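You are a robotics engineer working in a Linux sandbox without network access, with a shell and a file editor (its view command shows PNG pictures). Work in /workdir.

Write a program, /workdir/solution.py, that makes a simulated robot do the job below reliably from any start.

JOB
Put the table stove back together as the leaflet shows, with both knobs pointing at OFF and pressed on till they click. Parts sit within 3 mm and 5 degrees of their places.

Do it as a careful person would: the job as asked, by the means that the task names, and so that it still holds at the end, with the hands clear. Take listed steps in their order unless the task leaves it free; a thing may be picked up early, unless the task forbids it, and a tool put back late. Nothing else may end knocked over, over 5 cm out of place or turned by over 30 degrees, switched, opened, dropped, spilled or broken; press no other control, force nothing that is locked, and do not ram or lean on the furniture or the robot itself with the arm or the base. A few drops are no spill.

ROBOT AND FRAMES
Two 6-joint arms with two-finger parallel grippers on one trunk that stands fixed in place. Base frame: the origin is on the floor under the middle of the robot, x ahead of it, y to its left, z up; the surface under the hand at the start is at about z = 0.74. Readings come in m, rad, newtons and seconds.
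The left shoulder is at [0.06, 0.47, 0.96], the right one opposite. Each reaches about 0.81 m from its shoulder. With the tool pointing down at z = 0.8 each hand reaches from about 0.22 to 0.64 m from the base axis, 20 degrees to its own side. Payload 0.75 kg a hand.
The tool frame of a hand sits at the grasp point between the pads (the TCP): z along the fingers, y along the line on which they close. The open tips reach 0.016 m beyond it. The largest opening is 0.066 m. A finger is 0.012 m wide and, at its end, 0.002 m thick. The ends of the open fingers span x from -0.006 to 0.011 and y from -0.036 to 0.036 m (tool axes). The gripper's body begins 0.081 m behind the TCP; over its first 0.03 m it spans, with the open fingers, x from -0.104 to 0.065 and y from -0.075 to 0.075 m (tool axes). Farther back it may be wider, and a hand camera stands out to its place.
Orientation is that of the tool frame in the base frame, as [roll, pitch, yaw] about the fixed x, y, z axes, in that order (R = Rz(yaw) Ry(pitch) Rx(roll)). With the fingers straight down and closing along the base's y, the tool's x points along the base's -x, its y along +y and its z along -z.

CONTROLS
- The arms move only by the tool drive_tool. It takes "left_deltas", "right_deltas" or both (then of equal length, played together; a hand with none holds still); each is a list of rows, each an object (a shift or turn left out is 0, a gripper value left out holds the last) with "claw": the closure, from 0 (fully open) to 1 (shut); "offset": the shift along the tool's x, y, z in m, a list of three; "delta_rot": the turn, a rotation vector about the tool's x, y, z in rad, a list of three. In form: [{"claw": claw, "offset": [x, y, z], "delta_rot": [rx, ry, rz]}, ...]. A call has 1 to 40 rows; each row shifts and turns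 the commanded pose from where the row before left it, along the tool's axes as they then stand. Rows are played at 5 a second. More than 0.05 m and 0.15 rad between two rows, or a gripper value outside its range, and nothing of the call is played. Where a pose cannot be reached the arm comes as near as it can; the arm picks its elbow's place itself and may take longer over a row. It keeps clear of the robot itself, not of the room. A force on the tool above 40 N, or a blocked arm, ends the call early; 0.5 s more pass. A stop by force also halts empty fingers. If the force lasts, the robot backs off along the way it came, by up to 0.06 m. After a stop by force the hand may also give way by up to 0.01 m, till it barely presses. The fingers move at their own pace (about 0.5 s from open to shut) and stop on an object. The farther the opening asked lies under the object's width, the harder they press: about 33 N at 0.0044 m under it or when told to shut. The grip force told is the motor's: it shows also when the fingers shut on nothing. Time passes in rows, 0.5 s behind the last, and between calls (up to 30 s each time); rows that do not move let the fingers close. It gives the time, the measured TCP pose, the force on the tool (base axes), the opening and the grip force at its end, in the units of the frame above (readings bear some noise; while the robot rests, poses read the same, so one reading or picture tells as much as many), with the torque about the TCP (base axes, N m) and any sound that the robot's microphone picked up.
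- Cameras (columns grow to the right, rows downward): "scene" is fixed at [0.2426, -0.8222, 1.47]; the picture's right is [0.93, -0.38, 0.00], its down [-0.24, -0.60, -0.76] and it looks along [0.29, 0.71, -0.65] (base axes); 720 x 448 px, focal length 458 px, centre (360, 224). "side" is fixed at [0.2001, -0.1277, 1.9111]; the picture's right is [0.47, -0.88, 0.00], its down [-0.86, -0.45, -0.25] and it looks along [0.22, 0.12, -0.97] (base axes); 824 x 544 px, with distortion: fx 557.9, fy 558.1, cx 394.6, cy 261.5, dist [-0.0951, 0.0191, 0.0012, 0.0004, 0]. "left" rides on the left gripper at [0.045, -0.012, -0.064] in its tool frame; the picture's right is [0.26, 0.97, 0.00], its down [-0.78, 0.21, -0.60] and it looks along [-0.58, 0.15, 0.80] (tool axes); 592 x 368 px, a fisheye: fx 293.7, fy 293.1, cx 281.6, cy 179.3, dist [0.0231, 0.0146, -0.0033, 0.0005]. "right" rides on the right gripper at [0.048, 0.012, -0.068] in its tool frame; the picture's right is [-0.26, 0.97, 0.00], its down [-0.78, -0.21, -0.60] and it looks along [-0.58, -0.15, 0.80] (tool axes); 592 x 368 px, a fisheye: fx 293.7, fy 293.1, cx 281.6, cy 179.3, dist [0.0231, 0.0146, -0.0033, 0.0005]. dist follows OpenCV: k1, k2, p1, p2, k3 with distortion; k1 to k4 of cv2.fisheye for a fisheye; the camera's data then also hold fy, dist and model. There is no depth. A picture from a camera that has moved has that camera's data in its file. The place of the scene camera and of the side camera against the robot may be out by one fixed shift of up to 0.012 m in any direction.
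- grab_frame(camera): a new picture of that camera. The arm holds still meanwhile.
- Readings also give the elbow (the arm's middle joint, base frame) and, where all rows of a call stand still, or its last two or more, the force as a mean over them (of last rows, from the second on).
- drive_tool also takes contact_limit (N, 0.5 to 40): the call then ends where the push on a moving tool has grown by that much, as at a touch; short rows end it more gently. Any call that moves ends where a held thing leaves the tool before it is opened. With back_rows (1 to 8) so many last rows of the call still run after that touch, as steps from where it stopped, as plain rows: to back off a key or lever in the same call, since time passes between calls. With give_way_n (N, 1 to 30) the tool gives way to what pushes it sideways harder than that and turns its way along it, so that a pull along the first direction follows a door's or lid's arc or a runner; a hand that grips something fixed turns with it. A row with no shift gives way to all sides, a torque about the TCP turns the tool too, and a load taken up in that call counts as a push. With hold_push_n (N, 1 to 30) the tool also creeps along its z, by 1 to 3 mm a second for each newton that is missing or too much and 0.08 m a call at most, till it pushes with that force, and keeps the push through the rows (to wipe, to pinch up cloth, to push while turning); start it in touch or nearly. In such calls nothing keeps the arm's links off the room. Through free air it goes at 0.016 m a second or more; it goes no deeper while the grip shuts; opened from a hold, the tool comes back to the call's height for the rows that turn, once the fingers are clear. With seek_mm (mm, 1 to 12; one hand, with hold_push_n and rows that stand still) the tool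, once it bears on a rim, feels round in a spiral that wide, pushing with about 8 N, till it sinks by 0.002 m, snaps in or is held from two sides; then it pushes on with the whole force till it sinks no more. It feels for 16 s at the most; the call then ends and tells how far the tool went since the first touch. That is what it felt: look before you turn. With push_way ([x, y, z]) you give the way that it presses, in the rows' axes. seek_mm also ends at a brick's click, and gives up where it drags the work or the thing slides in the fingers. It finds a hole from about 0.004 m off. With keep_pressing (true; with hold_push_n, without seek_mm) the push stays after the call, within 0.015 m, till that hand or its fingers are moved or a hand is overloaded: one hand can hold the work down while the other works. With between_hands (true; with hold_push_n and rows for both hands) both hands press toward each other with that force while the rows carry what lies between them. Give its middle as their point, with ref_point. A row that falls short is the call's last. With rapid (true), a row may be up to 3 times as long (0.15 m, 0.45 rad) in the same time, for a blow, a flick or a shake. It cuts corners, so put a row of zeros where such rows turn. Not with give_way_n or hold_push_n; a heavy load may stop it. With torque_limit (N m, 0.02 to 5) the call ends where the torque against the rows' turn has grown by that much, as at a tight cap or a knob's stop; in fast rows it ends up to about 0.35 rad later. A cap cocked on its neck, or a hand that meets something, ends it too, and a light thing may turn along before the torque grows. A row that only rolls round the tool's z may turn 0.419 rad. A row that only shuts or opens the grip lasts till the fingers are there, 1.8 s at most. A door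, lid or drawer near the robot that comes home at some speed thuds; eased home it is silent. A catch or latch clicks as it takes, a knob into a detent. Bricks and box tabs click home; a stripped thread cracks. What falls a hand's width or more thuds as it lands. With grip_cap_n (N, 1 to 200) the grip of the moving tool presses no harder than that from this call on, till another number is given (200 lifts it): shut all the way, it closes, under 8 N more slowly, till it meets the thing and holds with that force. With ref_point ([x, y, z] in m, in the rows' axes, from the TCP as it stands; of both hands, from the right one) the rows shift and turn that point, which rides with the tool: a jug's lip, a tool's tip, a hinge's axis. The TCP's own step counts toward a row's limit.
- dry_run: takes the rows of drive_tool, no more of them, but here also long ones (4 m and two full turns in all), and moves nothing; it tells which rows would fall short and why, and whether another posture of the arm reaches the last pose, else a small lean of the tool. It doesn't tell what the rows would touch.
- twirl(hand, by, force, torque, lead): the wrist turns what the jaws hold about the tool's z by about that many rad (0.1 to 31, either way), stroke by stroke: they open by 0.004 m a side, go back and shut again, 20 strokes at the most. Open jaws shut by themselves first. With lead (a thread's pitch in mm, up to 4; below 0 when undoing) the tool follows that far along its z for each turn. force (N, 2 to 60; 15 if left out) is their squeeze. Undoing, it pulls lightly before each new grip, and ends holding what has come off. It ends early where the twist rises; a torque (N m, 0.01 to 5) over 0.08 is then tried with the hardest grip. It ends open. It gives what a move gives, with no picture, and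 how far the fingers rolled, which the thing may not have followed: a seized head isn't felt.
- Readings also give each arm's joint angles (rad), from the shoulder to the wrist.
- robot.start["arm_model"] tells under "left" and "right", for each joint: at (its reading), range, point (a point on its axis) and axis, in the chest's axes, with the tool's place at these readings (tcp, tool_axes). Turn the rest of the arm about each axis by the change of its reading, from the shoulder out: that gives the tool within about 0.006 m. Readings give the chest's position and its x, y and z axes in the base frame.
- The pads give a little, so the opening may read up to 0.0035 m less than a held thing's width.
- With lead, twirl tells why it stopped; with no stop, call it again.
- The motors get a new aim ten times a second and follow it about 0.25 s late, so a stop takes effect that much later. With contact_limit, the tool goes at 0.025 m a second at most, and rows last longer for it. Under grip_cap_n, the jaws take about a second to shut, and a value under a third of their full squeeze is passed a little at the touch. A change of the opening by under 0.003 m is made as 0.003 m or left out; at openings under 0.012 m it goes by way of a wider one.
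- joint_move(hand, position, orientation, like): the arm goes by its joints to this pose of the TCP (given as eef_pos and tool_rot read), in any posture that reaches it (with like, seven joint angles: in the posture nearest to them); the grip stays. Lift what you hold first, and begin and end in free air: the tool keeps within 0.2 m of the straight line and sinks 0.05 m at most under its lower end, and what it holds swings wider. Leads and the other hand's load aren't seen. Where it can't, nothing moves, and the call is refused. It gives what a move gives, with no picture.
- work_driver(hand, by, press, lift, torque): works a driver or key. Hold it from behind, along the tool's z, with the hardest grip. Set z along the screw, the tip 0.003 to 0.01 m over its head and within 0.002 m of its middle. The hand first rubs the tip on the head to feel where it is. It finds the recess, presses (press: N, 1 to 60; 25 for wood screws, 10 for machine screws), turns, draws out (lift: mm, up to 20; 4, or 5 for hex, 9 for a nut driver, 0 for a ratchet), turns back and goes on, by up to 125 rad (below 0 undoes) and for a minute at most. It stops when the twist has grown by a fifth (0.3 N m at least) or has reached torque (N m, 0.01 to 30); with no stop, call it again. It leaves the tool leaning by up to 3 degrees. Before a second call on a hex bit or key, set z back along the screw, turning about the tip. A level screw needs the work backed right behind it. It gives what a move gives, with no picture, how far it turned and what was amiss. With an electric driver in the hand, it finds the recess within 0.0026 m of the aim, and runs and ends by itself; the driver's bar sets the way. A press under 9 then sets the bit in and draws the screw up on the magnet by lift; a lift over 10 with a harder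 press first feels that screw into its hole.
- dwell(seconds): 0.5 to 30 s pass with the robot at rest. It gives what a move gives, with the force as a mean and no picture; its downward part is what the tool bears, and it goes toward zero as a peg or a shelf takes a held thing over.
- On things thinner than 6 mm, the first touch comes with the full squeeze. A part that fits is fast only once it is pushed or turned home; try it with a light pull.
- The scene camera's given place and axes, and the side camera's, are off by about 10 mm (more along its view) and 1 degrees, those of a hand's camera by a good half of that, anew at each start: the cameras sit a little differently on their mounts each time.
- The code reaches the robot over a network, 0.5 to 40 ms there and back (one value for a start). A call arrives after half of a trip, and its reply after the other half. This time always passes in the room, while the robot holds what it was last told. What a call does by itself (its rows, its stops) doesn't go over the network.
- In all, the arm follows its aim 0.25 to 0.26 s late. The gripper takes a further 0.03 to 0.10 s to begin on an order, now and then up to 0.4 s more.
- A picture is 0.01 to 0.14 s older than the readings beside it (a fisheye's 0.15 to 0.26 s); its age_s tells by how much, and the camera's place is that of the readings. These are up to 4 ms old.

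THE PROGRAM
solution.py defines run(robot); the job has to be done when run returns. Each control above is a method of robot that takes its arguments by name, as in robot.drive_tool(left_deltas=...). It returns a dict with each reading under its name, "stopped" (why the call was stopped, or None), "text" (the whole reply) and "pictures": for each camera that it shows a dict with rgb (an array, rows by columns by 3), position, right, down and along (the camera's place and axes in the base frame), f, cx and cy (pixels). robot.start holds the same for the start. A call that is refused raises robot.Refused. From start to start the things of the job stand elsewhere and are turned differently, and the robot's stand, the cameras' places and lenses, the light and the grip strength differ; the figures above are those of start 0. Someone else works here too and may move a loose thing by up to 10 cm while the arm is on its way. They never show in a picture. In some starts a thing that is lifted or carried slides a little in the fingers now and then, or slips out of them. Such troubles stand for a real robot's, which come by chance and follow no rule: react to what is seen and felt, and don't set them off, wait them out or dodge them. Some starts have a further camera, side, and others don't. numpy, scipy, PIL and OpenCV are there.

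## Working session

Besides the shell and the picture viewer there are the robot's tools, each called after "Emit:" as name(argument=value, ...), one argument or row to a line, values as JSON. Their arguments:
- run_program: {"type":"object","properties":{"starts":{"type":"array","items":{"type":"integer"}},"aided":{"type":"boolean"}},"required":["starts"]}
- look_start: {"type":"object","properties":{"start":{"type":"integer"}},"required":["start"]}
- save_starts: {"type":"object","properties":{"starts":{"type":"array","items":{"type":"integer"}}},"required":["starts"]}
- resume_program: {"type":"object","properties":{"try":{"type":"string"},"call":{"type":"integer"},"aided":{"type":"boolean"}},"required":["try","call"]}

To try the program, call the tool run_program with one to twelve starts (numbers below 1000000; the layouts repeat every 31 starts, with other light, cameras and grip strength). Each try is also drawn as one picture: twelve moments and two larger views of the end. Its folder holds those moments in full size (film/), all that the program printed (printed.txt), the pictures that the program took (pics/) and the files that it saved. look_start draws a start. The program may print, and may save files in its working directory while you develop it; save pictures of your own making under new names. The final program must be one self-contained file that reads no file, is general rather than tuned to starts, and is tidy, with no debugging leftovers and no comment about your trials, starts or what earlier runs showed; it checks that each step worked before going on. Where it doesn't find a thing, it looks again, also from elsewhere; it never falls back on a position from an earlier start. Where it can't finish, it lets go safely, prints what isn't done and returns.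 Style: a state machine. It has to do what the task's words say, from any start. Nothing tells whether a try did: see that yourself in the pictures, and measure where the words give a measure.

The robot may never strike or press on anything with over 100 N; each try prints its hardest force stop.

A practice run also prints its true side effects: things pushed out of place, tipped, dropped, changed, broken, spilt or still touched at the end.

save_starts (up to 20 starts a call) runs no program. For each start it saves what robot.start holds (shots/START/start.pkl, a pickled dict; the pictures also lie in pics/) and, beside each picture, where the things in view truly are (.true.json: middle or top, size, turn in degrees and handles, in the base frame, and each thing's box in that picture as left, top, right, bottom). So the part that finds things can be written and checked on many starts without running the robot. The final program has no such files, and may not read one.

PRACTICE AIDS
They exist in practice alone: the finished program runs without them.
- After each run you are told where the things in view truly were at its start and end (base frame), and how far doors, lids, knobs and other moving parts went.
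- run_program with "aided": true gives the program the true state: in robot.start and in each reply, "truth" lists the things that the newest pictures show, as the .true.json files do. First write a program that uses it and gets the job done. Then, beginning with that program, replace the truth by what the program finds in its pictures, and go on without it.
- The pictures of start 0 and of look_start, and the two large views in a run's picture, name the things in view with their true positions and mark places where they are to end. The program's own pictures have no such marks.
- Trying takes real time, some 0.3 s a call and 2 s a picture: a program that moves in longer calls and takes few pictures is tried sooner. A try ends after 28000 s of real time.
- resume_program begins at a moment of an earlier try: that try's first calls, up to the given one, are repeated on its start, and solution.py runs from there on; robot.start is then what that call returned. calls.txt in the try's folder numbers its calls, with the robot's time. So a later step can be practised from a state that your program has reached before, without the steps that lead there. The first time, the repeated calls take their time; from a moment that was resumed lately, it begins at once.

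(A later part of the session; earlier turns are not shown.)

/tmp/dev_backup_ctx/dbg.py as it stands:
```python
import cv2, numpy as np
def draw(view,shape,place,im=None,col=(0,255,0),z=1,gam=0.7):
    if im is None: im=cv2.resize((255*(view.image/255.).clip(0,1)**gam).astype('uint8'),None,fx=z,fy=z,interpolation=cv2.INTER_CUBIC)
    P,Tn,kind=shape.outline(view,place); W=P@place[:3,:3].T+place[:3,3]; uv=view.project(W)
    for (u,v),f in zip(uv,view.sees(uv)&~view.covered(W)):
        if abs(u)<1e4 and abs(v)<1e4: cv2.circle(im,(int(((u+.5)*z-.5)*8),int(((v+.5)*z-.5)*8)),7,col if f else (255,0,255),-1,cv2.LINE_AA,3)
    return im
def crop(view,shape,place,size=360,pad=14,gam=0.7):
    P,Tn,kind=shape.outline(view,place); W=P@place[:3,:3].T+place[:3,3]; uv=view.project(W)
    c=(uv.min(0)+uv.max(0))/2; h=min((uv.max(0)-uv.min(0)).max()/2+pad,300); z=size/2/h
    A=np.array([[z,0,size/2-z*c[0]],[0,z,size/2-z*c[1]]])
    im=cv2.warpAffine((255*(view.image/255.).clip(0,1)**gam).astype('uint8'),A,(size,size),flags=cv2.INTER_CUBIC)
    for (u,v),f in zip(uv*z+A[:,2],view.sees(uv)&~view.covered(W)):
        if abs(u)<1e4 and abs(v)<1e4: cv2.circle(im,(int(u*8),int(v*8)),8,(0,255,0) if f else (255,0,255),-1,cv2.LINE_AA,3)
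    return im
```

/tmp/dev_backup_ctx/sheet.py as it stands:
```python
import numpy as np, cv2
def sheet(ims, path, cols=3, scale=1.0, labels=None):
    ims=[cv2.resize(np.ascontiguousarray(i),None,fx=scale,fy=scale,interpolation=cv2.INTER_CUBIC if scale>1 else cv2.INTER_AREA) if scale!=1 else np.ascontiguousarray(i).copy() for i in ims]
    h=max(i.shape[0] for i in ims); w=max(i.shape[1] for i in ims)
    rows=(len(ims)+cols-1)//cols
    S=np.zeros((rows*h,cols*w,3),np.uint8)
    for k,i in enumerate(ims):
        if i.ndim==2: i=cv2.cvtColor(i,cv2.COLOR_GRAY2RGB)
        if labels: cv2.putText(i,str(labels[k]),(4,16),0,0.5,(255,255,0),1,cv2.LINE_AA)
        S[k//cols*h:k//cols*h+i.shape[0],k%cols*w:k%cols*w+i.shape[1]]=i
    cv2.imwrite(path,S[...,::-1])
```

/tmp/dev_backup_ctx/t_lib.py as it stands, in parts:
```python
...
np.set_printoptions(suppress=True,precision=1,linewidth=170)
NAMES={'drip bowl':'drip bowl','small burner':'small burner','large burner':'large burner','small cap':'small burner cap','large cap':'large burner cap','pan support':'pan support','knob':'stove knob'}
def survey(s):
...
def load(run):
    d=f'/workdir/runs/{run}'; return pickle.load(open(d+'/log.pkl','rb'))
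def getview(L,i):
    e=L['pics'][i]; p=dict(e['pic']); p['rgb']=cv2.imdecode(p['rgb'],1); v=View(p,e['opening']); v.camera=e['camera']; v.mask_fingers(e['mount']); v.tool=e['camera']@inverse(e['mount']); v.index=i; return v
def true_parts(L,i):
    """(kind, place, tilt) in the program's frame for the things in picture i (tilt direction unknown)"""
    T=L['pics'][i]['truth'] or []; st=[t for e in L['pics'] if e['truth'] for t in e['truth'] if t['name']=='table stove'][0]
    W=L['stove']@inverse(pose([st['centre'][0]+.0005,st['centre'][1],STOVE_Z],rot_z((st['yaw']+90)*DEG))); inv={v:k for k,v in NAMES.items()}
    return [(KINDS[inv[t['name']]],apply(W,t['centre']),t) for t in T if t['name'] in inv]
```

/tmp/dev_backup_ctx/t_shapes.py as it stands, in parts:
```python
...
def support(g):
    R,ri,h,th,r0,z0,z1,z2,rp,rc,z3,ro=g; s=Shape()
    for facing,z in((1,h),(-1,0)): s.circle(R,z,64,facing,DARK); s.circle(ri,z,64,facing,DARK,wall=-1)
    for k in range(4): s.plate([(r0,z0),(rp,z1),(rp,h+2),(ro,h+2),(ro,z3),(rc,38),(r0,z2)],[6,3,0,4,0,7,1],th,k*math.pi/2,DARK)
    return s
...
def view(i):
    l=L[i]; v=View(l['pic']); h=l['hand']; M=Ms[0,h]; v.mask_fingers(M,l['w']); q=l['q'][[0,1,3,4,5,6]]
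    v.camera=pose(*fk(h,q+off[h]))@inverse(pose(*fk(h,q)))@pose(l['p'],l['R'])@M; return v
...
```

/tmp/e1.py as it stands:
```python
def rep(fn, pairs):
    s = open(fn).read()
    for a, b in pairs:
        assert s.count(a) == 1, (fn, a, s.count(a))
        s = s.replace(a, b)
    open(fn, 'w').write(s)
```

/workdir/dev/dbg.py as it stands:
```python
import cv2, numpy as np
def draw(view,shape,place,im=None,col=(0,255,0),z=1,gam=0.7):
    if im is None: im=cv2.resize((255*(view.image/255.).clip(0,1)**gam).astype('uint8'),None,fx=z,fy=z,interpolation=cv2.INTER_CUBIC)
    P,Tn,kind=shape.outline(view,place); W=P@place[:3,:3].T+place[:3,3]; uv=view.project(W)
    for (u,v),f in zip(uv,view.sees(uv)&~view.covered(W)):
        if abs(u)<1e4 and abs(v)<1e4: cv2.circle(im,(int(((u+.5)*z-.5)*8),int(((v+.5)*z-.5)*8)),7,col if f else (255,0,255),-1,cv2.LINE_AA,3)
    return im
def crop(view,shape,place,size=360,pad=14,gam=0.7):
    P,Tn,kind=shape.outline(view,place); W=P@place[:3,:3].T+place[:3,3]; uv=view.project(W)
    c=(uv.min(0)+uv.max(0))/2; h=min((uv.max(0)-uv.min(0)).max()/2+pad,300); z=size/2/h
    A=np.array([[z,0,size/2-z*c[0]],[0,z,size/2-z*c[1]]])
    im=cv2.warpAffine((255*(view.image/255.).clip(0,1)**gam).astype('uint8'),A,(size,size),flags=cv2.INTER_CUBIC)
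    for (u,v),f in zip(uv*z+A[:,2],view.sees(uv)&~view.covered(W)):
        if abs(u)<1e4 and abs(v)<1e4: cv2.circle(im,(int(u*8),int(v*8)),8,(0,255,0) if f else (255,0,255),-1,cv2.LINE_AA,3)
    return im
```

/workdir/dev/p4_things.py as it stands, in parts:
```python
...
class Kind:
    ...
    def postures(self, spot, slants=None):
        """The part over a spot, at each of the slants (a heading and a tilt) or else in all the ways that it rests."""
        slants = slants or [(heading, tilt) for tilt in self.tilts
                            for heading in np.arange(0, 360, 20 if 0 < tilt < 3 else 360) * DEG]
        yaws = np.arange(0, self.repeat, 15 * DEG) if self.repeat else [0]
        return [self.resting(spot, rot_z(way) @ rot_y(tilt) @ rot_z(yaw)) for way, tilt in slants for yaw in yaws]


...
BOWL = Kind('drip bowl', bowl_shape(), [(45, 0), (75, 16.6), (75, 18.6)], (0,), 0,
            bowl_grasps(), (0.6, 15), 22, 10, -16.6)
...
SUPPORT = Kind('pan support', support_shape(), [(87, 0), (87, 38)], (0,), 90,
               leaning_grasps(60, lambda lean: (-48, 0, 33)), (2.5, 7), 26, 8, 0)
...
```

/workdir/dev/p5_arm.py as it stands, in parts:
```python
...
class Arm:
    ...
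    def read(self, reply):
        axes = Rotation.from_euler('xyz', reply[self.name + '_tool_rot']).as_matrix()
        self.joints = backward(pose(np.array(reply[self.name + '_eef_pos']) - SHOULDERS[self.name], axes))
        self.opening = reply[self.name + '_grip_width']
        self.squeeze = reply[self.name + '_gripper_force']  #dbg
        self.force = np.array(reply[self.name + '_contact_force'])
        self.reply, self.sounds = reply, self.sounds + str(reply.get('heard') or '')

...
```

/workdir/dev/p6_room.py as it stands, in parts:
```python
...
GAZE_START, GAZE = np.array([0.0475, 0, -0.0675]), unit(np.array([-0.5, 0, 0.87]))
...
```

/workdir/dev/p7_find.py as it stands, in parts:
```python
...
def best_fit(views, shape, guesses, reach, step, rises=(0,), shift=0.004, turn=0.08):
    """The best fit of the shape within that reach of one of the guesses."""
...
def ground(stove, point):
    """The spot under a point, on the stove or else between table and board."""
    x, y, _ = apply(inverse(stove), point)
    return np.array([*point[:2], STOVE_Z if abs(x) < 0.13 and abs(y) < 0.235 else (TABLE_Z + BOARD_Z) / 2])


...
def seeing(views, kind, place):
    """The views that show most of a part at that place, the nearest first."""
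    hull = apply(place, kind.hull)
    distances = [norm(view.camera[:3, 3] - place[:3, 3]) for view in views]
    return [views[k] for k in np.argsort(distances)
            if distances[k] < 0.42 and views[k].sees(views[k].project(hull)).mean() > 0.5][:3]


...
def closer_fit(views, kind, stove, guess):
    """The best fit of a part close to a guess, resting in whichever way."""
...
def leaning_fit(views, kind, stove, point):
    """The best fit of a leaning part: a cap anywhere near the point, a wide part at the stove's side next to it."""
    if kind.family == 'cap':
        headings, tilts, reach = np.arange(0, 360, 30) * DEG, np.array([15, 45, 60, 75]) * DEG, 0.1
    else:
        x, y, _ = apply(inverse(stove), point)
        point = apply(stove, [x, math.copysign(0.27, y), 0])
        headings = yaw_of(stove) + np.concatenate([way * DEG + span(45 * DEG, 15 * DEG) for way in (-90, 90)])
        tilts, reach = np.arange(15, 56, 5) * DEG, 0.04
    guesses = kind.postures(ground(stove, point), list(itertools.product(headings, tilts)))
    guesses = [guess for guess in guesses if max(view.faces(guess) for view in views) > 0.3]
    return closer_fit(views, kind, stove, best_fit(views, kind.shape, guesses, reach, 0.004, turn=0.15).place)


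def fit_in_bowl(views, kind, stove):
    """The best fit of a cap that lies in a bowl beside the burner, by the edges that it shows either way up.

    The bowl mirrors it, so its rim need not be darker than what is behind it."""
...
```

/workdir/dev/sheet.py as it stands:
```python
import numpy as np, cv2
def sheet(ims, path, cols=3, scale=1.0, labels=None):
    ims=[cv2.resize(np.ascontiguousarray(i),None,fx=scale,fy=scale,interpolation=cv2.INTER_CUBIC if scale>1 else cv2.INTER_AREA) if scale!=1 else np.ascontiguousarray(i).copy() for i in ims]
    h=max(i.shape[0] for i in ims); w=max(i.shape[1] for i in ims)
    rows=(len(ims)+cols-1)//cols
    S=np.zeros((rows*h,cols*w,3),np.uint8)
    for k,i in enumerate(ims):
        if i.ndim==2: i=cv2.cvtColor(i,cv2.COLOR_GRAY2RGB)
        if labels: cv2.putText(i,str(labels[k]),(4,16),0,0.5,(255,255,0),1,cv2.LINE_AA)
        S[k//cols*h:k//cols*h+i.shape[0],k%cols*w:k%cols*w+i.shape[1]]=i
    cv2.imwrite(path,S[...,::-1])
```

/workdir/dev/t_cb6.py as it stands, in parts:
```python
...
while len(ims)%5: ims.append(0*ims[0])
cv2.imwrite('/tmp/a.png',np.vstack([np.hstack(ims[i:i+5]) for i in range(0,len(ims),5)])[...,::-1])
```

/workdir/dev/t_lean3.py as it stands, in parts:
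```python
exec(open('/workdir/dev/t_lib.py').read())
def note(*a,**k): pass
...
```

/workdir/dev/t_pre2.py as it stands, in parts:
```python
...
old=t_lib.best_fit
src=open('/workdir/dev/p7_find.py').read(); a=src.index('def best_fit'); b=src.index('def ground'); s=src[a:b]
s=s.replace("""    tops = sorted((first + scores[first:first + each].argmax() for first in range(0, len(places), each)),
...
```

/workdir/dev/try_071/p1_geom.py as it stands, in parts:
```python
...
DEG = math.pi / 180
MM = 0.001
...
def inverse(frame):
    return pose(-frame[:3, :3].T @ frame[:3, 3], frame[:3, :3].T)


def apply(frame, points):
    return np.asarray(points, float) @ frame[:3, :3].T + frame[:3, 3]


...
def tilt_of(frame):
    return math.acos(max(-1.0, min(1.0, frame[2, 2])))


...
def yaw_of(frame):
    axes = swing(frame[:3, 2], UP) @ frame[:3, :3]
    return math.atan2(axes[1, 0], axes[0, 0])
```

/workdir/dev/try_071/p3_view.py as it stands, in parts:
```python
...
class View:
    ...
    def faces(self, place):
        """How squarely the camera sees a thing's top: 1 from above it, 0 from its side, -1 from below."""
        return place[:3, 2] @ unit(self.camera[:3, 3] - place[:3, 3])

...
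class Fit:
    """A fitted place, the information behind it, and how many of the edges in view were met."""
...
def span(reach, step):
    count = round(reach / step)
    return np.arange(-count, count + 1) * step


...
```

```bash
cd /workdir/dev; export OMP_NUM_THREADS=1; cat > /tmp/v.py <<'E'
import sys; exec(open('/workdir/dev/t_lib.py').read())
L=load(sys.argv[1]); ims=[]
for i in map(int,sys.argv[2:]):
    im=cv2.imdecode(L['pics'][i]['pic']['rgb'],1)[...,::-1].copy(); cv2.putText(im,str(i),(5,20),0,.6,(0,255,0),2); ims.append(im)
    print(i,[(k.name,np.round(apply(inverse(L['stove']),c)*1000),t['tilt']) for k,c,t in true_parts(L,i) if k.name in ('drip bowl','pan support')])
while len(ims)%2: ims.append(0*ims[0])
cv2.imwrite('/tmp/a.png',np.vstack([np.hstack(ims[i:i+2]) for i in range(0,len(ims),2)]))
E
python /tmp/v.py 074_start46 32 33 37 38
```

```text
32 [('drip bowl', array([ 27., 120.,  -8.]), 0), ('pan support', array([ 41., 413., -41.]), 0), ('drip bowl', array([ -53., -270.,   -2.]), 20), ('pan support', array([  38., -365.,  -41.]), 0)]
33 [('drip bowl', array([ 27., 120.,  -8.]), 0), ('pan support', array([ 41., 413., -41.]), 0), ('drip bowl', array([ -53., -270.,   -2.]), 20), ('pan support', array([  38., -365.,  -41.]), 0)]
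37 [('drip bowl', array([ 27., 120.,  -8.]), 0), ('pan support', array([ 41., 413., -41.]), 0), ('drip bowl', array([ -53., -270.,   -2.]), 20), ('pan support', array([  38., -365.,  -41.]), 0)]
38 [('drip bowl', array([ 27., 120.,  -8.]), 0), ('pan support', array([ 41., 413., -41.]), 0), ('drip bowl', array([ -53., -270.,   -2.]), 20), ('pan support', array([  38., -365.,  -41.]), 0)]
```

View /tmp/a.png

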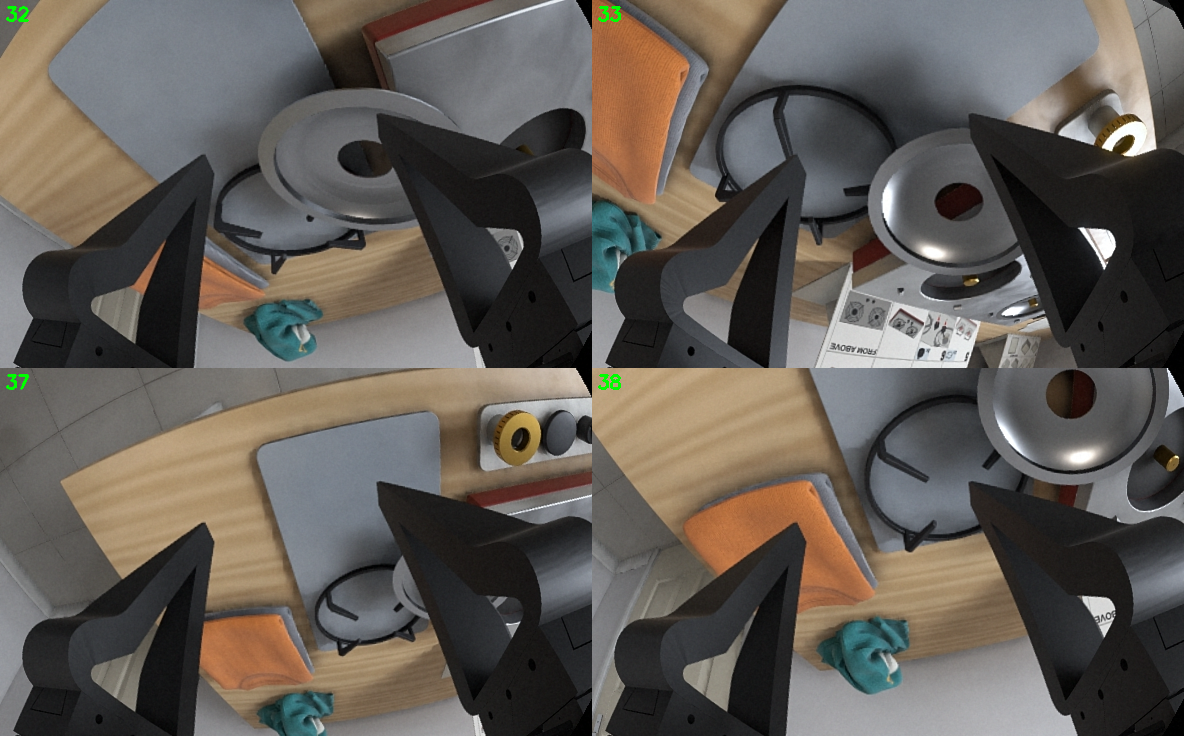

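```bash
cd /workdir/dev; export OMP_NUM_THREADS=1; cat t_lean3.py | head -40; sed -n 1,130p p4_things.py
```

```text
exec(open('/workdir/dev/t_lib.py').read())
def note(*a,**k): pass
L=load('072_start200'); S=L['stove']; seat=Part(BOWL,'right').seat(S)
def show(t,f): print(t,f'{f.score:.2f} {f.quality:.2f}/{f.met}',apply(inverse(S)@f.place,BOWL.middle)*1000,f'{tilt_of(f.place)/DEG:.0f}',flush=True)
def well_shape():
    sh=Shape(); sh.circle(66.55,-0.45,48,1,DARK,DARK); return sh
for ids in ((22,23),(23,24),(24,25),(25,26),(30,31)):
    V=[getview(L,i) for i in ids]
    show((ids,'seat',len(seeing(V,BOWL,seat))),best_fit(V,BOWL.shape,[seat],0.006,0.002,(-0.002,0.002)))
    show('   empty',fit(V,well_shape(),shifted(seat,-BOWL.seat*UP),0.0015,0.004))
    if ids[0]>=25:
        for f in sightings(V,BOWL,S): show('   sight',f)
left=Part(BOWL,'left').seat(S)
for i in range(12):
    V=[getview(L,i)]
    if seeing(V,BOWL,left): show((i,'filled well as empty'),fit(V,well_shape(),shifted(left,-BOWL.seat*UP),0.0015,0.004))


# ---------------------------------------------------------------------------
# The stove and its parts. The stove's frame lies in the middle of its top,
# x pointing to OFF; a part's frame lies in the middle of its foot.
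# ---------------------------------------------------------------------------

TABLE_Z, BOARD_Z, STOVE_Z = 0.740, 0.748, 0.808
STOVE_CORNERS = np.array([(-130, -235, 0), (130, -235, 0), (130, 235, 0), (-130, 235, 0)]) * MM
WELLS = {'left': (25.2, 122.4), 'right': (25.2, -122.4)}
SPINDLES = {'left': (-96.8, 33.1), 'right': (-96.8, -33.1)}
WELL_RADIUS, JET_RADII = 66.55, {'left': 7.1, 'right': 9.1}
BOWL_WALL = np.array([(2, 45), (14, 58.5), (18.6, 62)]) * MM  # heights and radii of its inside
LUG = (64.5, 64.5)  # four lugs stand round each well, on its diagonals


def stove_shape(filled=()):
    """filled names the sides whose well has got its bowl."""
    shape = Shape()
    shape.mark(STOVE_CORNERS[:, :2] / MM, 0, (14, 24, 14, 24), ANY)
    for side, (x, y) in SPINDLES.items():
        shape.mark([(-78, y - 1.2), (-55.4, y - 1.2), (-55.4, y + 1.2), (-78, y + 1.2)], 0, (5, 1, 5, 1), DARK)
        shape.cylinder(2.7, 0, 15.1, 6, BRASS, centre=(x, y), ends=(1,))
        shape.cylinder(JET_RADII[side], -12, 2, 14, BRASS, fillet=1.5, centre=WELLS[side], ends=(1,))
        if side not in filled:
            shape.circle(WELL_RADIUS, -0.45, 48, 1, DARK, DARK, centre=WELLS[side])
    return shape


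def well_shape():
    shape = Shape()
    shape.circle(WELL_RADIUS, -0.45, 48, 1, DARK, DARK)
    return shape


def jet_shape(side):
    shape = Shape()
    shape.cylinder(JET_RADII[side], -12, 2, 24, BRASS, fillet=1.5, ends=(1,))
    return shape


def bowl_shape():
    shape = Shape()
    shape.circle(75, 18.6, 72, 1, ANY, ANY)
    shape.circle(63.6, 18.6, 56, 1, ANY, ANY, wall=-1)
    shape.circle(20.7, 2, 28, 1, ANY, ANY, wall=-1)
    shape.screens = [(np.zeros(2), 0.075, 0.016, 0.0186), (np.zeros(2), 0.055, 0, 0.016)]
    return shape


def burner_shape(radius):
    shape = Shape()
    shape.cylinder(radius, 30, 41, 40, BRASS, fillet=0.2)
    shape.cylinder(17, 0, 30, 24, ANY, ends=(-1,), fillet=1)
    shape.circle(13.45, 41, 20, 1, ANY, wall=-1)
    shape.paint(BRASS, [((radius + 13.45) / 2, 41, 1), (radius, 35.5, 0), ((radius + 17) / 2, 30, -1)])
    return shape


def cap_shape(radius, rim=BLACK):
    shape = Shape()
    shape.cylinder(radius, 6.5, 14, 48, rim, LIGHT, fillet=2, ends=(1,))
    shape.circle(radius, 6.5, 48, -1, rim, fillet=2)
    shape.paint(DARK, [(radius - 3, 14, 1), (radius, 10, 0), (radius - 3, 6.5, -1)])
    return shape


def support_shape():
    shape = Shape()
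    for facing, z in ((1, 7.1), (-1, 0)):
        shape.circle(87, z, 56, facing, DARK)
        shape.circle(82.1, z, 56, facing, DARK, wall=-1)
    corners = [(37.4, 31.8), (80.9, 26), (80.9, 9), (86.8, 9), (86.8, 34), (83, 38), (37.4, 37)]
    for k in range(4):
        shape.plate(corners, (6, 3, 0, 4, 0, 7, 1), 4.7, k * math.pi / 2, DARK)
    return shape


def pointer_shape():
    shape = Shape()
    shape.mark([(2.5, -1.5), (15, -1.5), (15, 1.5), (2.5, 1.5)], 29, (6, 3, 6, 3), LIGHT)
    return shape


def knob_shape():
    shape = pointer_shape()
    shape.circle(17, 0.5, 36, -1, DARK, fillet=0.5)
    shape.cylinder(17, 0, 18, 36, DARK, fillet=1.5, ends=(1,))
    shape.coarse, shape.most_tilt = len(shape.table), 0.02
    shape.circle(17, 16.3, 36, 1, NONE, DARK)
    for end in (1, -1):
        shape.line((15.3 * end, -3.5, 29), (15.3 * end, 3.5, 29), 4, UP, (end, 0, 0), DARK, fillet=1)
    shape.paint(DARK, [(12, 18, 1), (17, 9, 0)])
    return shape


PAD = np.array([4.5, 0, 12]) * MM
ALL_TURNS = np.array([pose(axes=rot_z(k * DEG)) for k in range(0, 360, 10)])
TURNS_BETWEEN_LUGS = np.array([pose(axes=rot_z(k * DEG)) for k in range(0, 360, 10) if abs(k % 90 - 45) > 10])


def tool_axes(heading, lean=0.0, roll=0.0):
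    """Fingers down, leaning toward the heading, with the camera under the leaning hand."""
    return rot_z(heading) @ rot_y(-lean) @ rot_x(roll) @ np.diag([-1.0, 1.0, -1.0])


def grasp_at(point, heading, lean, roll=0.0):
    """The tool's pose with its pads at the point."""
    axes = tool_axes(heading, lean, roll)
    return pose(np.array(point) * MM - axes @ PAD, axes)


def leaning_grasps(most, point_at, headings=(0,), least=0):
    """Grasps (the tool as the part is taken, carried and set down, and a cost) that lean more and more."""
    grasps = []
    for heading, lean in itertools.product(headings, np.arange(least, most + 1, 5) * DEG):
        grasp = grasp_at(point_at(abs(lean)), heading, lean)
        grasps.append((grasp, grasp, grasp, 0.3 * abs(lean) + 0.6 * lean ** 2 + 5 * (lean < 0)))
    return grasps


def upturned_grasps(height):
    """Grasps on the rim of a part that lies upside down, with the camera under the leaning hand or over it."""
    grasps = []
    for lean in span(60 * DEG, 5 * DEG):
        point = 0, 0, 1 + 4 * math.cos(lean) + 5 * abs(math.sin(lean))
        grasp = pose([0, 0, height * MM], rot_y(math.pi)) @ grasp_at(point, 0, lean)
        grasps.append((grasp, grasp, grasp, 0.6 * lean ** 2))
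    return grasps
```

```bash
cd /workdir/dev; export OMP_NUM_THREADS=1; cat > t_lean4.py <<'E'
exec(open('/workdir/dev/t_lib.py').read())
def note(*a,**k): pass
def leaning2(views, kind, stove, point, rises):
    x, y, _ = apply(inverse(stove), point)
    point = apply(stove, [x, math.copysign(0.27, y), 0])
    headings = yaw_of(stove) + np.concatenate([way * DEG + span(45 * DEG, 15 * DEG) for way in (-90, 90)])
    tilts, reach = np.arange(15, 56, 5) * DEG, 0.04
    guesses = kind.postures(ground(stove, point), list(itertools.product(headings, tilts)))
    guesses = [guess for guess in guesses if max(view.faces(guess) for view in views) > 0.3]
    return closer_fit(views, kind, stove, best_fit(views, kind.shape, guesses, reach, 0.004, rises, turn=0.15).place)
for run,ids,kind,at in (('074_start46',(32,33),BOWL,(-33,-249)),('074_start41',(32,33),BOWL,(-34,-272)),('074_start41',(24,25),BOWL,(-1,226)),('074_start32',(35,36),BOWL,(13,-224)),('074_start47',(38,39),BOWL,(-91,-305)),('074_start32',(79,80),SUPPORT,(36,216)),('074_start32',(92,93),SUPPORT,(59,-283))):
    L=load(run); S=L['stove']; V=[getview(L,i) for i in ids]
    print(run,ids,[(np.round(apply(inverse(S),c)*1000),t['tilt']) for k,c,t in true_parts(L,ids[0]) if k is kind and c[1]*at[1]>0])
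    seen=V[0]; print('   last seen?', np.round(apply(inverse(S),V[0].camera[:3,3])*1000))
    for rises in ((0,),(0,.008,.016,.024,.032)):
        t=time.process_time(); f=leaning2(V,kind,S,apply(S,[at[0]*MM,at[1]*MM,0]),rises)
        print('  ',len(rises),f'{f.score:.2f} {f.quality:.2f}/{f.met}',apply(inverse(S)@f.place,kind.middle)*1000,f'{tilt_of(f.place)/DEG:.0f} {time.process_time()-t:.1f}s',flush=True)
E
python t_lean4.py
```

```text
074_start46 (32, 33) [(array([ -53., -270.,   -2.]), 20)]
   last seen? [-208. -263.  139.]
   1 0.37 0.39/83 [ -45.7 -248.1  -20.7] 33 2.3s
   5 0.88 0.94/209 [ -53.9 -270.3   -1.9] 20 10.8s
074_start41 (32, 33) [(array([ -60., -327.,  -30.]), 25)]
   last seen? [-236. -159.  193.]
   1 0.31 0.33/102 [ -53.7 -248.7   -2. ] 56 2.2s
   5 0.39 0.42/118 [ -73.2 -312.9  -12.4] 24 9.4s
074_start41 (24, 25) [(array([ -9., 299., -33.]), 21)]
   last seen? [-135.  412.  131.]
   1 0.76 0.80/234 [ -8.8 298.7 -33.4] 21 2.0s
   5 0.75 0.79/232 [ -8.8 298.7 -33.4] 21 9.1s
074_start32 (35, 36) [(array([   9., -283.,  -19.]), 31)]
   last seen? [-158. -236.  127.]
   1 0.85 0.89/267 [   8.8 -283.2  -18.9] 31 2.4s
   5 0.85 0.89/267 [   8.8 -283.2  -18.9] 31 9.4s
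074_start47 (38, 39) [(array([-107., -340.,  -31.]), 25)]
   last seen? [-235. -321.  121.]
   1 0.50 0.53/109 [ -47.3 -242.8  -28.4] 29 2.0s
   5 0.60 0.64/148 [ -50.3 -286.1   -4.7] 29 8.3s
074_start32 (79, 80) [(array([ 31., 292.,  -6.]), 26)]
   last seen? [-91. 356. 112.]
   1 0.84 0.87/320 [ 31.1 292.   -4.9] 26 16.4s
   5 0.84 0.87/320 [ 31.1 292.   -4.9] 26 71.9s
074_start32 (92, 93) [(array([  60., -290.,   -6.]), 26)]
   last seen? [-143. -241.  127.]
   1 0.78 0.81/274 [  60.7 -291.    -4.8] 26 15.3s
   5 0.78 0.81/274 [  60.7 -291.    -4.8] 26 69.2s
```

```bash
cd /workdir/dev; export OMP_NUM_THREADS=1; cat > t_lean4.py <<'E'
exec(open('/workdir/dev/t_lib.py').read())
def note(*a,**k): pass
def leaning2(views, kind, stove, point, rises, reach, step, hs, tilts, y0):
    x, y, _ = apply(inverse(stove), point)
    point = apply(stove, [x, math.copysign(y0, y), 0])
    headings = yaw_of(stove) + hs
    guesses = kind.postures(ground(stove, point), list(itertools.product(headings, tilts)))
    guesses = [guess for guess in guesses if max(view.faces(guess) for view in views) > 0.3]
    return closer_fit(views, kind, stove, best_fit(views, kind.shape, guesses, reach, step, rises, turn=0.15).place)
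H0=np.concatenate([way * DEG + span(45 * DEG, 15 * DEG) for way in (-90, 90)]); H1=np.arange(0,360,15)*DEG; H2=np.arange(0,360,20)*DEG
T0=np.arange(15,56,5)*DEG; T1=np.arange(15,56,8)*DEG
for run,ids,kind in (('074_start46',(32,33),BOWL),('074_start41',(32,33),BOWL),('074_start41',(24,25),BOWL),('074_start32',(35,36),BOWL),('074_start47',(38,39),BOWL),('073_start200',(0,1),BOWL),('072_start200',(22,23),BOWL)):
    try: L=load(run); S=L['stove']; V=[getview(L,i) for i in ids]
    except Exception as e: print(run,e); continue
    e=L['pics'][ids[0]]; 
    # aim point: where the two optical axes meet the ground
    v=V[0]; c=v.camera
    tool=v.tool; g=apply(tool,GAZE_START); d=tool[:3,:3]@GAZE; at=g+d*0.25
    print(run,ids,[(np.round(apply(inverse(S),c)*1000),t['tilt']) for k,c,t in true_parts(L,ids[0]) if k is kind],'aim',apply(inverse(S),at)*1000)
    for name,args in (('A',((0,.012,.024),.066,.006,H1,T1,.295)),('B',((0,.012,.024),.066,.006,H2,T0,.295)),('C',((0,.01,.02,.03),.065,.005,H2,T1,.295))):
        t=time.process_time(); f=leaning2(V,kind,S,at,*args)
        print('  ',name,f'{f.score:.2f} {f.quality:.2f}/{f.met}',apply(inverse(S)@f.place,kind.middle)*1000,f'{tilt_of(f.place)/DEG:.0f} {time.process_time()-t:.1f}s',flush=True)
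E
python t_lean4.py; sed -n 150,247p p4_things.py
```

```text
074_start46 (32, 33) [(array([ 27., 120.,  -8.]), 0), (array([ -53., -270.,   -2.]), 20)] aim [ -41.4 -311.1  -61.8]
   A 0.88 0.94/209 [ -53.9 -270.3   -1.9] 20 8.7s
   B 0.88 0.94/206 [ -53.9 -270.3   -1.9] 20 8.8s
   C 0.87 0.93/204 [ -53.9 -270.3   -1.9] 20 10.1s
074_start41 (32, 33) [(array([ 27., 121.,  -8.]), 0), (array([ -60., -327.,  -30.]), 25)] aim [ -84.  -233.5    0.8]
   A 0.90 0.94/273 [ -60.5 -327.2  -31.1] 25 7.4s
   B 0.89 0.94/271 [ -60.6 -327.2  -31. ] 25 9.3s
   C 0.89 0.94/271 [ -60.6 -327.2  -31. ] 25 11.5s
074_start41 (24, 25) [(array([ -9., 299., -33.]), 21), (array([-183., -435.,  -51.]), 0)] aim [-47.8 269.2 -61.4]
   A 0.76 0.80/234 [ -8.8 298.7 -33.4] 21 8.0s
   B 0.75 0.79/233 [ -8.8 298.8 -33.4] 21 9.6s
   C 0.75 0.79/231 [ -8.8 298.8 -33.4] 21 11.7s
074_start32 (35, 36) [(array([ 25., 120.,  -8.]), 0), (array([   9., -283.,  -19.]), 31)] aim [  -2.8 -289.2  -64.2]
   A 0.85 0.90/268 [   8.8 -283.2  -18.9] 31 8.4s
   B 0.83 0.87/260 [   8.8 -283.2  -18.8] 31 9.5s
   C 0.84 0.89/264 [   8.8 -283.1  -18.8] 31 11.8s
074_start47 (38, 39) [(array([ 26., 120.,  -8.]), 0), (array([-107., -340.,  -31.]), 25)] aim [ -74.1 -366.1  -65.8]
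   A 0.93 0.99/271 [-109.  -340.3  -31.9] 25 7.8s
   B 0.93 0.99/271 [-109.  -340.3  -31.8] 25 8.4s
   C 0.93 0.98/270 [-109.  -340.3  -31.8] 25 10.3s
073_start200 (0, 1) [(array([ 23., 121.,  -8.]), 0), (array([  39., -287.,  -34.]), 32)] aim [-178.2  468.1   67.3]
   A 0.70 0.85/57 [-182.   234.6   -6.6] 62 8.1s
   B 0.48 0.58/44 [-187.5  237.6   21.9] 57 8.9s
   C 0.46 0.55/43 [-183.2  227.4   12.5] 56 11.5s
072_start200 (22, 23) [(array([ 24., 121.,  -8.]), 0), (array([  39., -287.,  -34.]), 32)] aim [  10.5 -191.8    0.1]
   A 0.71 0.74/213 [  38.8 -288.2  -33.3] 33 8.5s
   B 0.71 0.75/214 [  38.8 -288.2  -33.3] 33 9.3s
   C 0.70 0.74/212 [  38.7 -288.2  -33.1] 32 11.0s

    def __init__(self, name, shape, profile, tilts, repeat, grasps, widths, opening, mouth, seat, righted=()):
        self.name, self.family, self.shape, self.profile = name, name.split()[-1], shape, np.array(profile) * MM
        self.radius, self.height = self.profile.max(0)
        self.hull = np.array([rot_z(k * math.pi / 6) @ [r, 0, z] for r, z in self.profile for k in range(12)])
        self.middle = self.height / 2 * UP
        self.tilts, self.repeat = np.array(tilts) * DEG, repeat * DEG
        self.turns = ALL_TURNS[::repeat // 10 or 1]
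        self.takes, self.holds, self.gives, self.costs = (np.array(column) for column in zip(*grasps))
        self.widths, self.opening = np.array(widths) * MM, opening * MM
        self.mouth, self.seat, self.righted = mouth * MM, seat * MM, np.array(righted) * DEG

    def resting(self, spot, axes):
        """The part's frame when it rests so turned, its middle over a spot on a level face."""
        place = pose(spot - axes @ self.middle * [1, 1, 0], axes)
        return shifted(place, -(self.hull @ axes[2]).min() * UP)

    def postures(self, spot, slants=None):
        """The part over a spot, at each of the slants (a heading and a tilt) or else in all the ways that it rests."""
        slants = slants or [(heading, tilt) for tilt in self.tilts
                            for heading in np.arange(0, 360, 20 if 0 < tilt < 3 else 360) * DEG]
        yaws = np.arange(0, self.repeat, 15 * DEG) if self.repeat else [0]
        return [self.resting(spot, rot_z(way) @ rot_y(tilt) @ rot_z(yaw)) for way, tilt in slants for yaw in yaws]


def burner_kind(size, radius):
    lying = math.atan2(30, radius - 17) / DEG
    return Kind(size + ' burner', burner_shape(radius), [(17, 0), (radius, 30), (radius, 41)],
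                (0, 16, lying - 14, lying, 180), 0, leaning_grasps(90, lambda lean: (0, 0, 35.5)) + upturned_grasps(41),
                (2 * radius - 4, 2 * radius + 1.5), 2 * radius + 8, 2.5, -23, (lying,))


def cap_kind(size, radius):
    return Kind(size + ' cap', cap_shape(radius), [(12, 0), (radius, 6.5), (radius, 14)],
                (0, math.atan2(6.5, radius - 11) / DEG), 0,
                leaning_grasps(65, lambda lean: (0, 0, 7 + 4 * math.cos(lean) + 5 * math.sin(lean)), least=-60)
                + upturned_grasps(14), (2 * radius - 4, 2 * radius + 1.5), min(2 * radius + 10, 66), 17.8, 11,
                (55, 65, 72))


BOWL = Kind('drip bowl', bowl_shape(), [(45, 0), (75, 16.6), (75, 18.6)], (0,), 0,
            bowl_grasps(), (0.6, 15), 22, 10, -16.6)
BURNERS = {'left': burner_kind('small', 23), 'right': burner_kind('large', 29)}
CAPS = {'left': cap_kind('small', 23), 'right': cap_kind('large', 29)}
CAP_OVER = pose([0, 0, 0.0205], rot_y(math.pi))
SUPPORT = Kind('pan support', support_shape(), [(87, 0), (87, 38)], (0,), 90,
               leaning_grasps(60, lambda lean: (-48, 0, 33)), (2.5, 7), 26, 8, 0)
KNOB = Kind('knob', knob_shape(), [(17, 0), (17, 29)], (0,), 360,
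            leaning_grasps(45, lambda lean: (0, 0, 22.3 + 4 * math.cos(lean) + 5 * math.sin(lean)), (0, math.pi)),
            (6, 11), 26, 16, 1.5)


class Part:
    """A part, the side on which it belongs, and its place in the room (None while that is unknown)."""

    def __init__(self, kind, side):
        self.kind, self.side = kind, side
        self.place, self.score, self.last_seen = None, 0, None
        self.seated, self.clicked, self.centred = False, False, kind is not BOWL
        self.tries, self.failures, self.pushes = 0, [], []

    def __str__(self):
        return f'{self.side} {self.kind.name}'

    def start(self):
        """The part's frame for a grasp: level if it is nearly so, and, if it is round, with a level y axis."""
        axes = self.place[:3, :3]
        tilted = norm(axes[:2, 2]) > math.sin(7 * DEG)
        if self.kind.radius < 0.04 and not tilted:
            axes = swing(axes[:, 2], np.sign(axes[2, 2]) * UP) @ axes
        if not self.kind.repeat:
            axes = swing(UP, axes[:, 2]) @ rot_z(math.atan2(axes[1, 2], axes[0, 2]) if tilted else 0)
        top = self.kind.height * UP
        return pose(apply(self.place, top) - axes @ top, axes)

    def seat(self, stove):
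        x, y = (SPINDLES if self.kind is KNOB else WELLS)[self.side]
        return stove @ pose((x * MM, y * MM, self.kind.seat), rot_z(45 * DEG if self.kind is SUPPORT else 0))

    def sits(self, stove, slack=0.0045):
        """Whether the part, as last seen, is in its seat."""
        if self.place is None:
            return False
        seen = inverse(self.seat(stove)) @ self.place
        off = apply(seen, self.kind.height * UP) - self.kind.height * UP
        turned = abs(wrap(yaw_of(seen), self.kind.repeat)) if self.kind.repeat else 0
        return (norm(off[:2]) < slack and abs(off[2]) < 0.0048 and turned < 4.5 * DEG
                and tilt_of(seen) < (2.5 if self.kind.radius > 0.04 else 8) * DEG)

    def judge(self, stove):
        """Settles whether the part is seated. A pan support that is slightly off may be standing on a lug."""
        slack = 0.0023 if self.kind is SUPPORT and self.tries < 3 else 0.0045
        self.seated = self.sits(stove, slack) and (self.clicked or self.kind is not KNOB)


def parts_in_order():
    steps = dict.fromkeys(WELLS, BOWL), BURNERS, CAPS, dict.fromkeys(WELLS, SUPPORT), dict.fromkeys(SPINDLES, KNOB)
    return [Part(kind, side) for step in steps for side, kind in step.items()]
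```

```bash
cd /workdir/dev; export OMP_NUM_THREADS=1; exec 2>&1; python - <<'E'
exec(open('/tmp/e1.py').read())
rep('p7_find.py',[('''    """The best fit of a leaning part: a cap anywhere near the point, a wide part at the stove's side next to it."""
    if kind.family == 'cap':
        headings, tilts, reach = np.arange(0, 360, 30) * DEG, np.array([15, 45, 60, 75]) * DEG, 0.1
    else:
        x, y, _ = apply(inverse(stove), point)
        point = apply(stove, [x, math.copysign(0.27, y), 0])
        headings = yaw_of(stove) + np.concatenate([way * DEG + span(45 * DEG, 15 * DEG) for way in (-90, 90)])
        tilts, reach = np.arange(15, 56, 5) * DEG, 0.04
    guesses = kind.postures(ground(stove, point), list(itertools.product(headings, tilts)))
    guesses = [guess for guess in guesses if max(view.faces(guess) for view in views) > 0.3]
    return closer_fit(views, kind, stove, best_fit(views, kind.shape, guesses, reach, 0.004, turn=0.15).place)
''','''    """The best fit of a leaning part: a cap anywhere near the point, a wide part at the stove's side next to it.

    A bowl may be perched there, above the table, on the stove's edge and a pan support."""
    if kind.family == 'cap':
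        headings, tilts, reach, step = range(0, 360, 30), (15, 45, 60, 75), 0.1, 0.004
    else:
        x, y, _ = apply(inverse(stove), point)
        point = apply(stove, [x, math.copysign(0.295, y), 0])
        headings, tilts, reach, step = range(0, 360, 15), range(15, 56, 8), 0.066, 0.006
    slants = [(yaw_of(stove) + heading * DEG, tilt * DEG) for heading in headings for tilt in tilts]
    guesses = [guess for guess in kind.postures(ground(stove, point), slants)
               if max(view.faces(guess) for view in views) > 0.3]
    first = best_fit(views, kind.shape, guesses, reach, step, (0, 0.012, 0.024) if kind is BOWL else (0,), turn=0.15)
    found = closer_fit(views, kind, stove, first.place)
    return found if seeing(views, kind, found.place) else Fit(found.place)
''')])
E
grep -n "class Fit" -A12 p3_view.py
cat > t_lean5.py <<'E'
exec(open('/workdir/dev/t_lib.py').read())
def note(*a,**k): pass
for run,ids,kind in (('074_start46',(32,33),BOWL),('074_start41',(32,33),BOWL),('074_start41',(24,25),BOWL),('074_start32',(35,36),BOWL),('074_start47',(38,39),BOWL),('073_start200',(0,1),BOWL),('072_start200',(22,23),BOWL),
   ('074_start32',(24,25),BOWL),('074_start35',(24,25),BOWL),('074_start46',(24,25),BOWL),('074_start47',(24,25),BOWL),
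   ('074_start32',(79,80),SUPPORT),('074_start32',(92,93),SUPPORT),('074_start46',(95,96),SUPPORT)):
    L=load(run); S=L['stove']; V=[getview(L,i) for i in ids]
    tool=V[0].tool; g=apply(tool,GAZE_START); d=tool[:3,:3]@GAZE; at=g+d*0.25
    t=time.process_time(); f=leaning_fit(V,kind,S,at)
    print(run,ids,[(np.round(apply(inverse(S),c)*1000),t['tilt']) for k,c,t in true_parts(L,ids[0]) if k is kind and (c[1]-S[1,3])*(at[1]-S[1,3])>0],f'| {f.score:.2f} {f.quality:.2f}/{f.met}',apply(inverse(S)@f.place,kind.middle)*1000,f'{tilt_of(f.place)/DEG:.0f} {time.process_time()-t:.1f}s',flush=True)
E
python t_lean5.py
```

```text
148:class Fit:
149-    """A fitted place, the information behind it, and how many of the edges in view were met."""
150-
151-    def __init__(self, place, information=None, met=0, shown=0):
152-        self.place, self.information, self.met = place, information, met
153-        self.quality = met / max(shown, 1)
154-        self.score = met / (shown + 15)
155-
156-
157-def nearest_edges(offsets, strengths, shifts, scale):
158-    misses = offsets - shifts[:, None]
159-    weights = strengths / (strengths + 4) * np.sqrt(strengths / (strengths.max(1, keepdims=True) + 1e-6))
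160-    weights = weights / (1 + (misses / scale) ** 2) ** 2
074_start46 (32, 33) [(array([ -53., -270.,   -2.]), 20)] | 0.88 0.94/209 [ -53.9 -270.3   -1.9] 20 8.6s
074_start41 (32, 33) [(array([ -60., -327.,  -30.]), 25)] | 0.90 0.94/273 [ -60.5 -327.2  -31.1] 25 8.1s
074_start41 (24, 25) [(array([ -9., 299., -33.]), 21)] | 0.76 0.80/234 [ -8.8 298.7 -33.4] 21 8.3s
074_start32 (35, 36) [(array([   9., -283.,  -19.]), 31)] | 0.85 0.90/268 [   8.8 -283.2  -18.9] 31 7.8s
074_start47 (38, 39) [(array([-107., -340.,  -31.]), 25)] | 0.93 0.99/271 [-109.  -340.3  -31.9] 25 7.5s
073_start200 (0, 1) [(array([ 23., 121.,  -8.]), 0)] | 0.70 0.85/57 [-182.   234.6   -6.6] 62 7.5s
072_start200 (22, 23) [(array([  39., -287.,  -34.]), 32)] | 0.71 0.74/213 [  38.8 -288.2  -33.3] 33 8.0s
074_start32 (24, 25) [(array([-105.,  351.,  -51.]), 0)] | 0.50 0.54/105 [-68.  280.8  -3.3] 33 7.9s
074_start35 (24, 25) [(array([ 25., 121.,  -8.]), 0)] | 0.00 0.00/0 [ 38.  368.8 -37.3] 7 7.9s
074_start46 (24, 25) [(array([-78., 310., -51.]), 0)] | 0.56 0.59/130 [ 12.5 241.2 -28.6] 31 8.0s
074_start47 (24, 25) [(array([-64., 311., -51.]), 0)] | 0.53 0.56/150 [-26.1 249.4 -21.8] 41 8.2s
074_start32 (79, 80) [(array([ 31., 292.,  -6.]), 26)] | 0.84 0.87/320 [ 31.1 292.   -4.9] 26 24.1s
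074_start32 (92, 93) [(array([  60., -290.,   -6.]), 26)] | 0.78 0.81/274 [  60.7 -291.    -4.8] 26 22.0s
074_start46 (95, 96) [(array([  62., -324.,  -31.]), 7)] | 0.73 0.76/240 [  62.  -324.5  -30.1] 7 21.2s
```

```bash
cd /workdir/dev; export OMP_NUM_THREADS=1; python - <<'E'
exec(open('/tmp/e1.py').read())
rep('p7_find.py',[('''    return found if seeing(views, kind, found.place) else Fit(found.place)
''','''    return found if kind.family == 'cap' or found.met * found.quality > 100 else Fit(found.place)
''')])
E
./n.sh '074_start47' | awk '{n=substr($1,2)+0} n>=88' | grep -v 'stove q' | cut -c1-200 | head -60
```

```text
p89 plan right cost 0.30 lean 20>20 final True
p90 spigot 0.52
p90 pre right large cap s0.67 q0.82/58 at [-172.3 -89.9 -53.5] tilt 1 moved [0.1 0. 0.1]
p90 take right large cap
p90 closed 56.6 33 [-0.1 -0.6 -0.5]
p91 load w 57.3 12N q0.76/45 [0.2 -0.3 0.4 7.6 -3.3] TRUE [0.8 -0.2 0.9] tilt 1 yaw -3 z -17
p92 load w 56.6 31N q0.71/42 [-0.1 0.3 -0.2 1.6 -0.1] TRUE [0.1 -0. -0.3] tilt 0 yaw 56 z 36
p92 down [-0.1 0.8 0.4] (-0.4,-0.0,5.5)F1 (-0.2,-0.0,0.8)F2
p92 rest [-0.2 -0. 0.8]
p93 spigot 0.54
p93 after q0.96/68 [-0.2 -0. -0.6] tilt 0.3 yaw 40.3 TRUE [-0.2 0.4 -0.] tilt 0 yaw 56 z 11
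p93 plan left cost 0.04 lean 4>0 final True
p94 pre left pan support s0.75 q0.86/86 at [97.9 420. -41.2] tilt 4 moved [-0.2 0.3 0.2]
p94 take left pan support
p94 closed 4.5 33 [0.6 0.8 0.]
p95 load w 4.5 34N q0.96/53 [0.6 0.2 0.5 -3.3 -5.8] TRUE [0.2 -1.9 -1.2] tilt 5 yaw -95 z -34
p95 DROP left pan support share 0.16 at [93.9 418.3 67.3]
p95 !! left None thud
p95 FELL [([85.0, 436.0, -42.0], 5), ([25.0, -333.0, -41.0], 0)]
p95 TROUBLE test drop
p95 recover left pan support
p95 find left pan support
p98 pre left pan support s0.75 q0.86/86 at [99.3 426.2 -41.5] tilt 4 moved [0.2 0.7 -0.1]
p98 take left pan support
p98 closed 4.5 33 [-0.1 -0.5 0.3]
p99 load w 4.5 33N q0.95/52 [0. 0.1 0.7 -0.2 -9.3] TRUE [0.9 -2.3 -0.3] tilt 5 yaw -95 z -34
p100 load w 4.5 33N q0.98/54 [0.6 0. -0.1 0.9 3.6] TRUE [0.3 -0.8 -1.1] tilt 0 yaw -135 z 24
p100 down [0.5 -0.1 -0.9] (2.9,-0.4,12.5)F-1 (-0.3,1.2,7.1)F-0 (3.9,0.2,6.5)F2 (2.3,0.1,4.7)F2 (0.1,-1.2,1.7)F1
p100 rest [-0.2 0.1 4.7]
p101 after q0.87/111 [0.1 -0.5 0.8] tilt 0.3 yaw -45.2 TRUE [-0.2 -1.4 -0.] tilt 0 yaw -135 z 0
p101 plan right cost 0.08 lean 5>5 final True
p102 pre right pan support s0.74 q0.82/116 at [24.3 -344.5 -40.2] tilt 0 moved [7.2 -1. 0.8]
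p102 take right pan support
p102 closed 4.5 33 [-0.8 -0.7 -0.8]
p103 load w 4.5 33N q0.86/83 [-0.1 -0.3 0.3 5.3 0.8] TRUE [2. 1. -1.3] tilt 1 yaw -2 z -23
p103 DROP right pan support share 0.95 at [27.6 -122.7 63.2]
p103 FELL [([15.0, 132.0, 19.0], 0), ([20.0, -111.0, 19.0], 0)]
p103 TROUBLE test drop
p103 recover right pan support
p103 find right pan support
p105 plan left cost 0.04 lean 0>0 final True
p106 pre left knob s0.71 q0.87/72 at [-203.2 27.6 -47.] tilt 1 moved [0.8 -0. -2.4]
p106 plan left cost 0.05 lean 0>0 final True
p106 take left knob
p106 closed 7.8 32 [1. 0.4 -0.6]
p107 load w 8.3 11N q0.87/58 [0.2 0.3 1. -5.6 -4.1] TRUE [0.1 -0.6 1.3] tilt 0 yaw -34 z -16
p107 DROP left knob share 0.23 at [-205.5 26.4 39.2]
p107 FELL [([-214.0, 32.0, -46.0], 0), ([-209.0, -28.0, -46.0], 0)]
p107 TROUBLE test drop
p107 recover left knob
p107 find left knob
p110 pre left knob s0.71 q0.87/72 at [-205.7 25.6 -47.] tilt 1 moved [0. 0.4 -1.4]
p110 plan left cost 0.06 lean 0>0 final True
p110 take left knob
p110 closed 7.8 33 [0.8 -0.4 -0.]
p111 load w 8.3 11N q0.88/59 [-0.6 0. 0.8 1.1 -6.1] TRUE [-0.1 -0.7 1.5] tilt 0 yaw -33 z -16
p112 load w 7.8 33N q0.82/56 [-0.4 0. 0.2 -1.1 -1.8] TRUE [0.5 -0.6 0.2] tilt 1 yaw 0 z 37
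p112 down [0.4 -0.4 -0.6] (-0.6,1.4,13.4)F2 (-0.3,0.2,9.4)F4 (-0.2,0.1,6.5)F5 (-0.1,-0.0,4.1)F5 (-0.0,0.0,1.0)F6
p112 !! left None snap
p112 press 19 [-3.6 3.6 19.9] True [-0.2 0.2 -0.9] [-0.4 -0.3 0.] elbow 1.16
```

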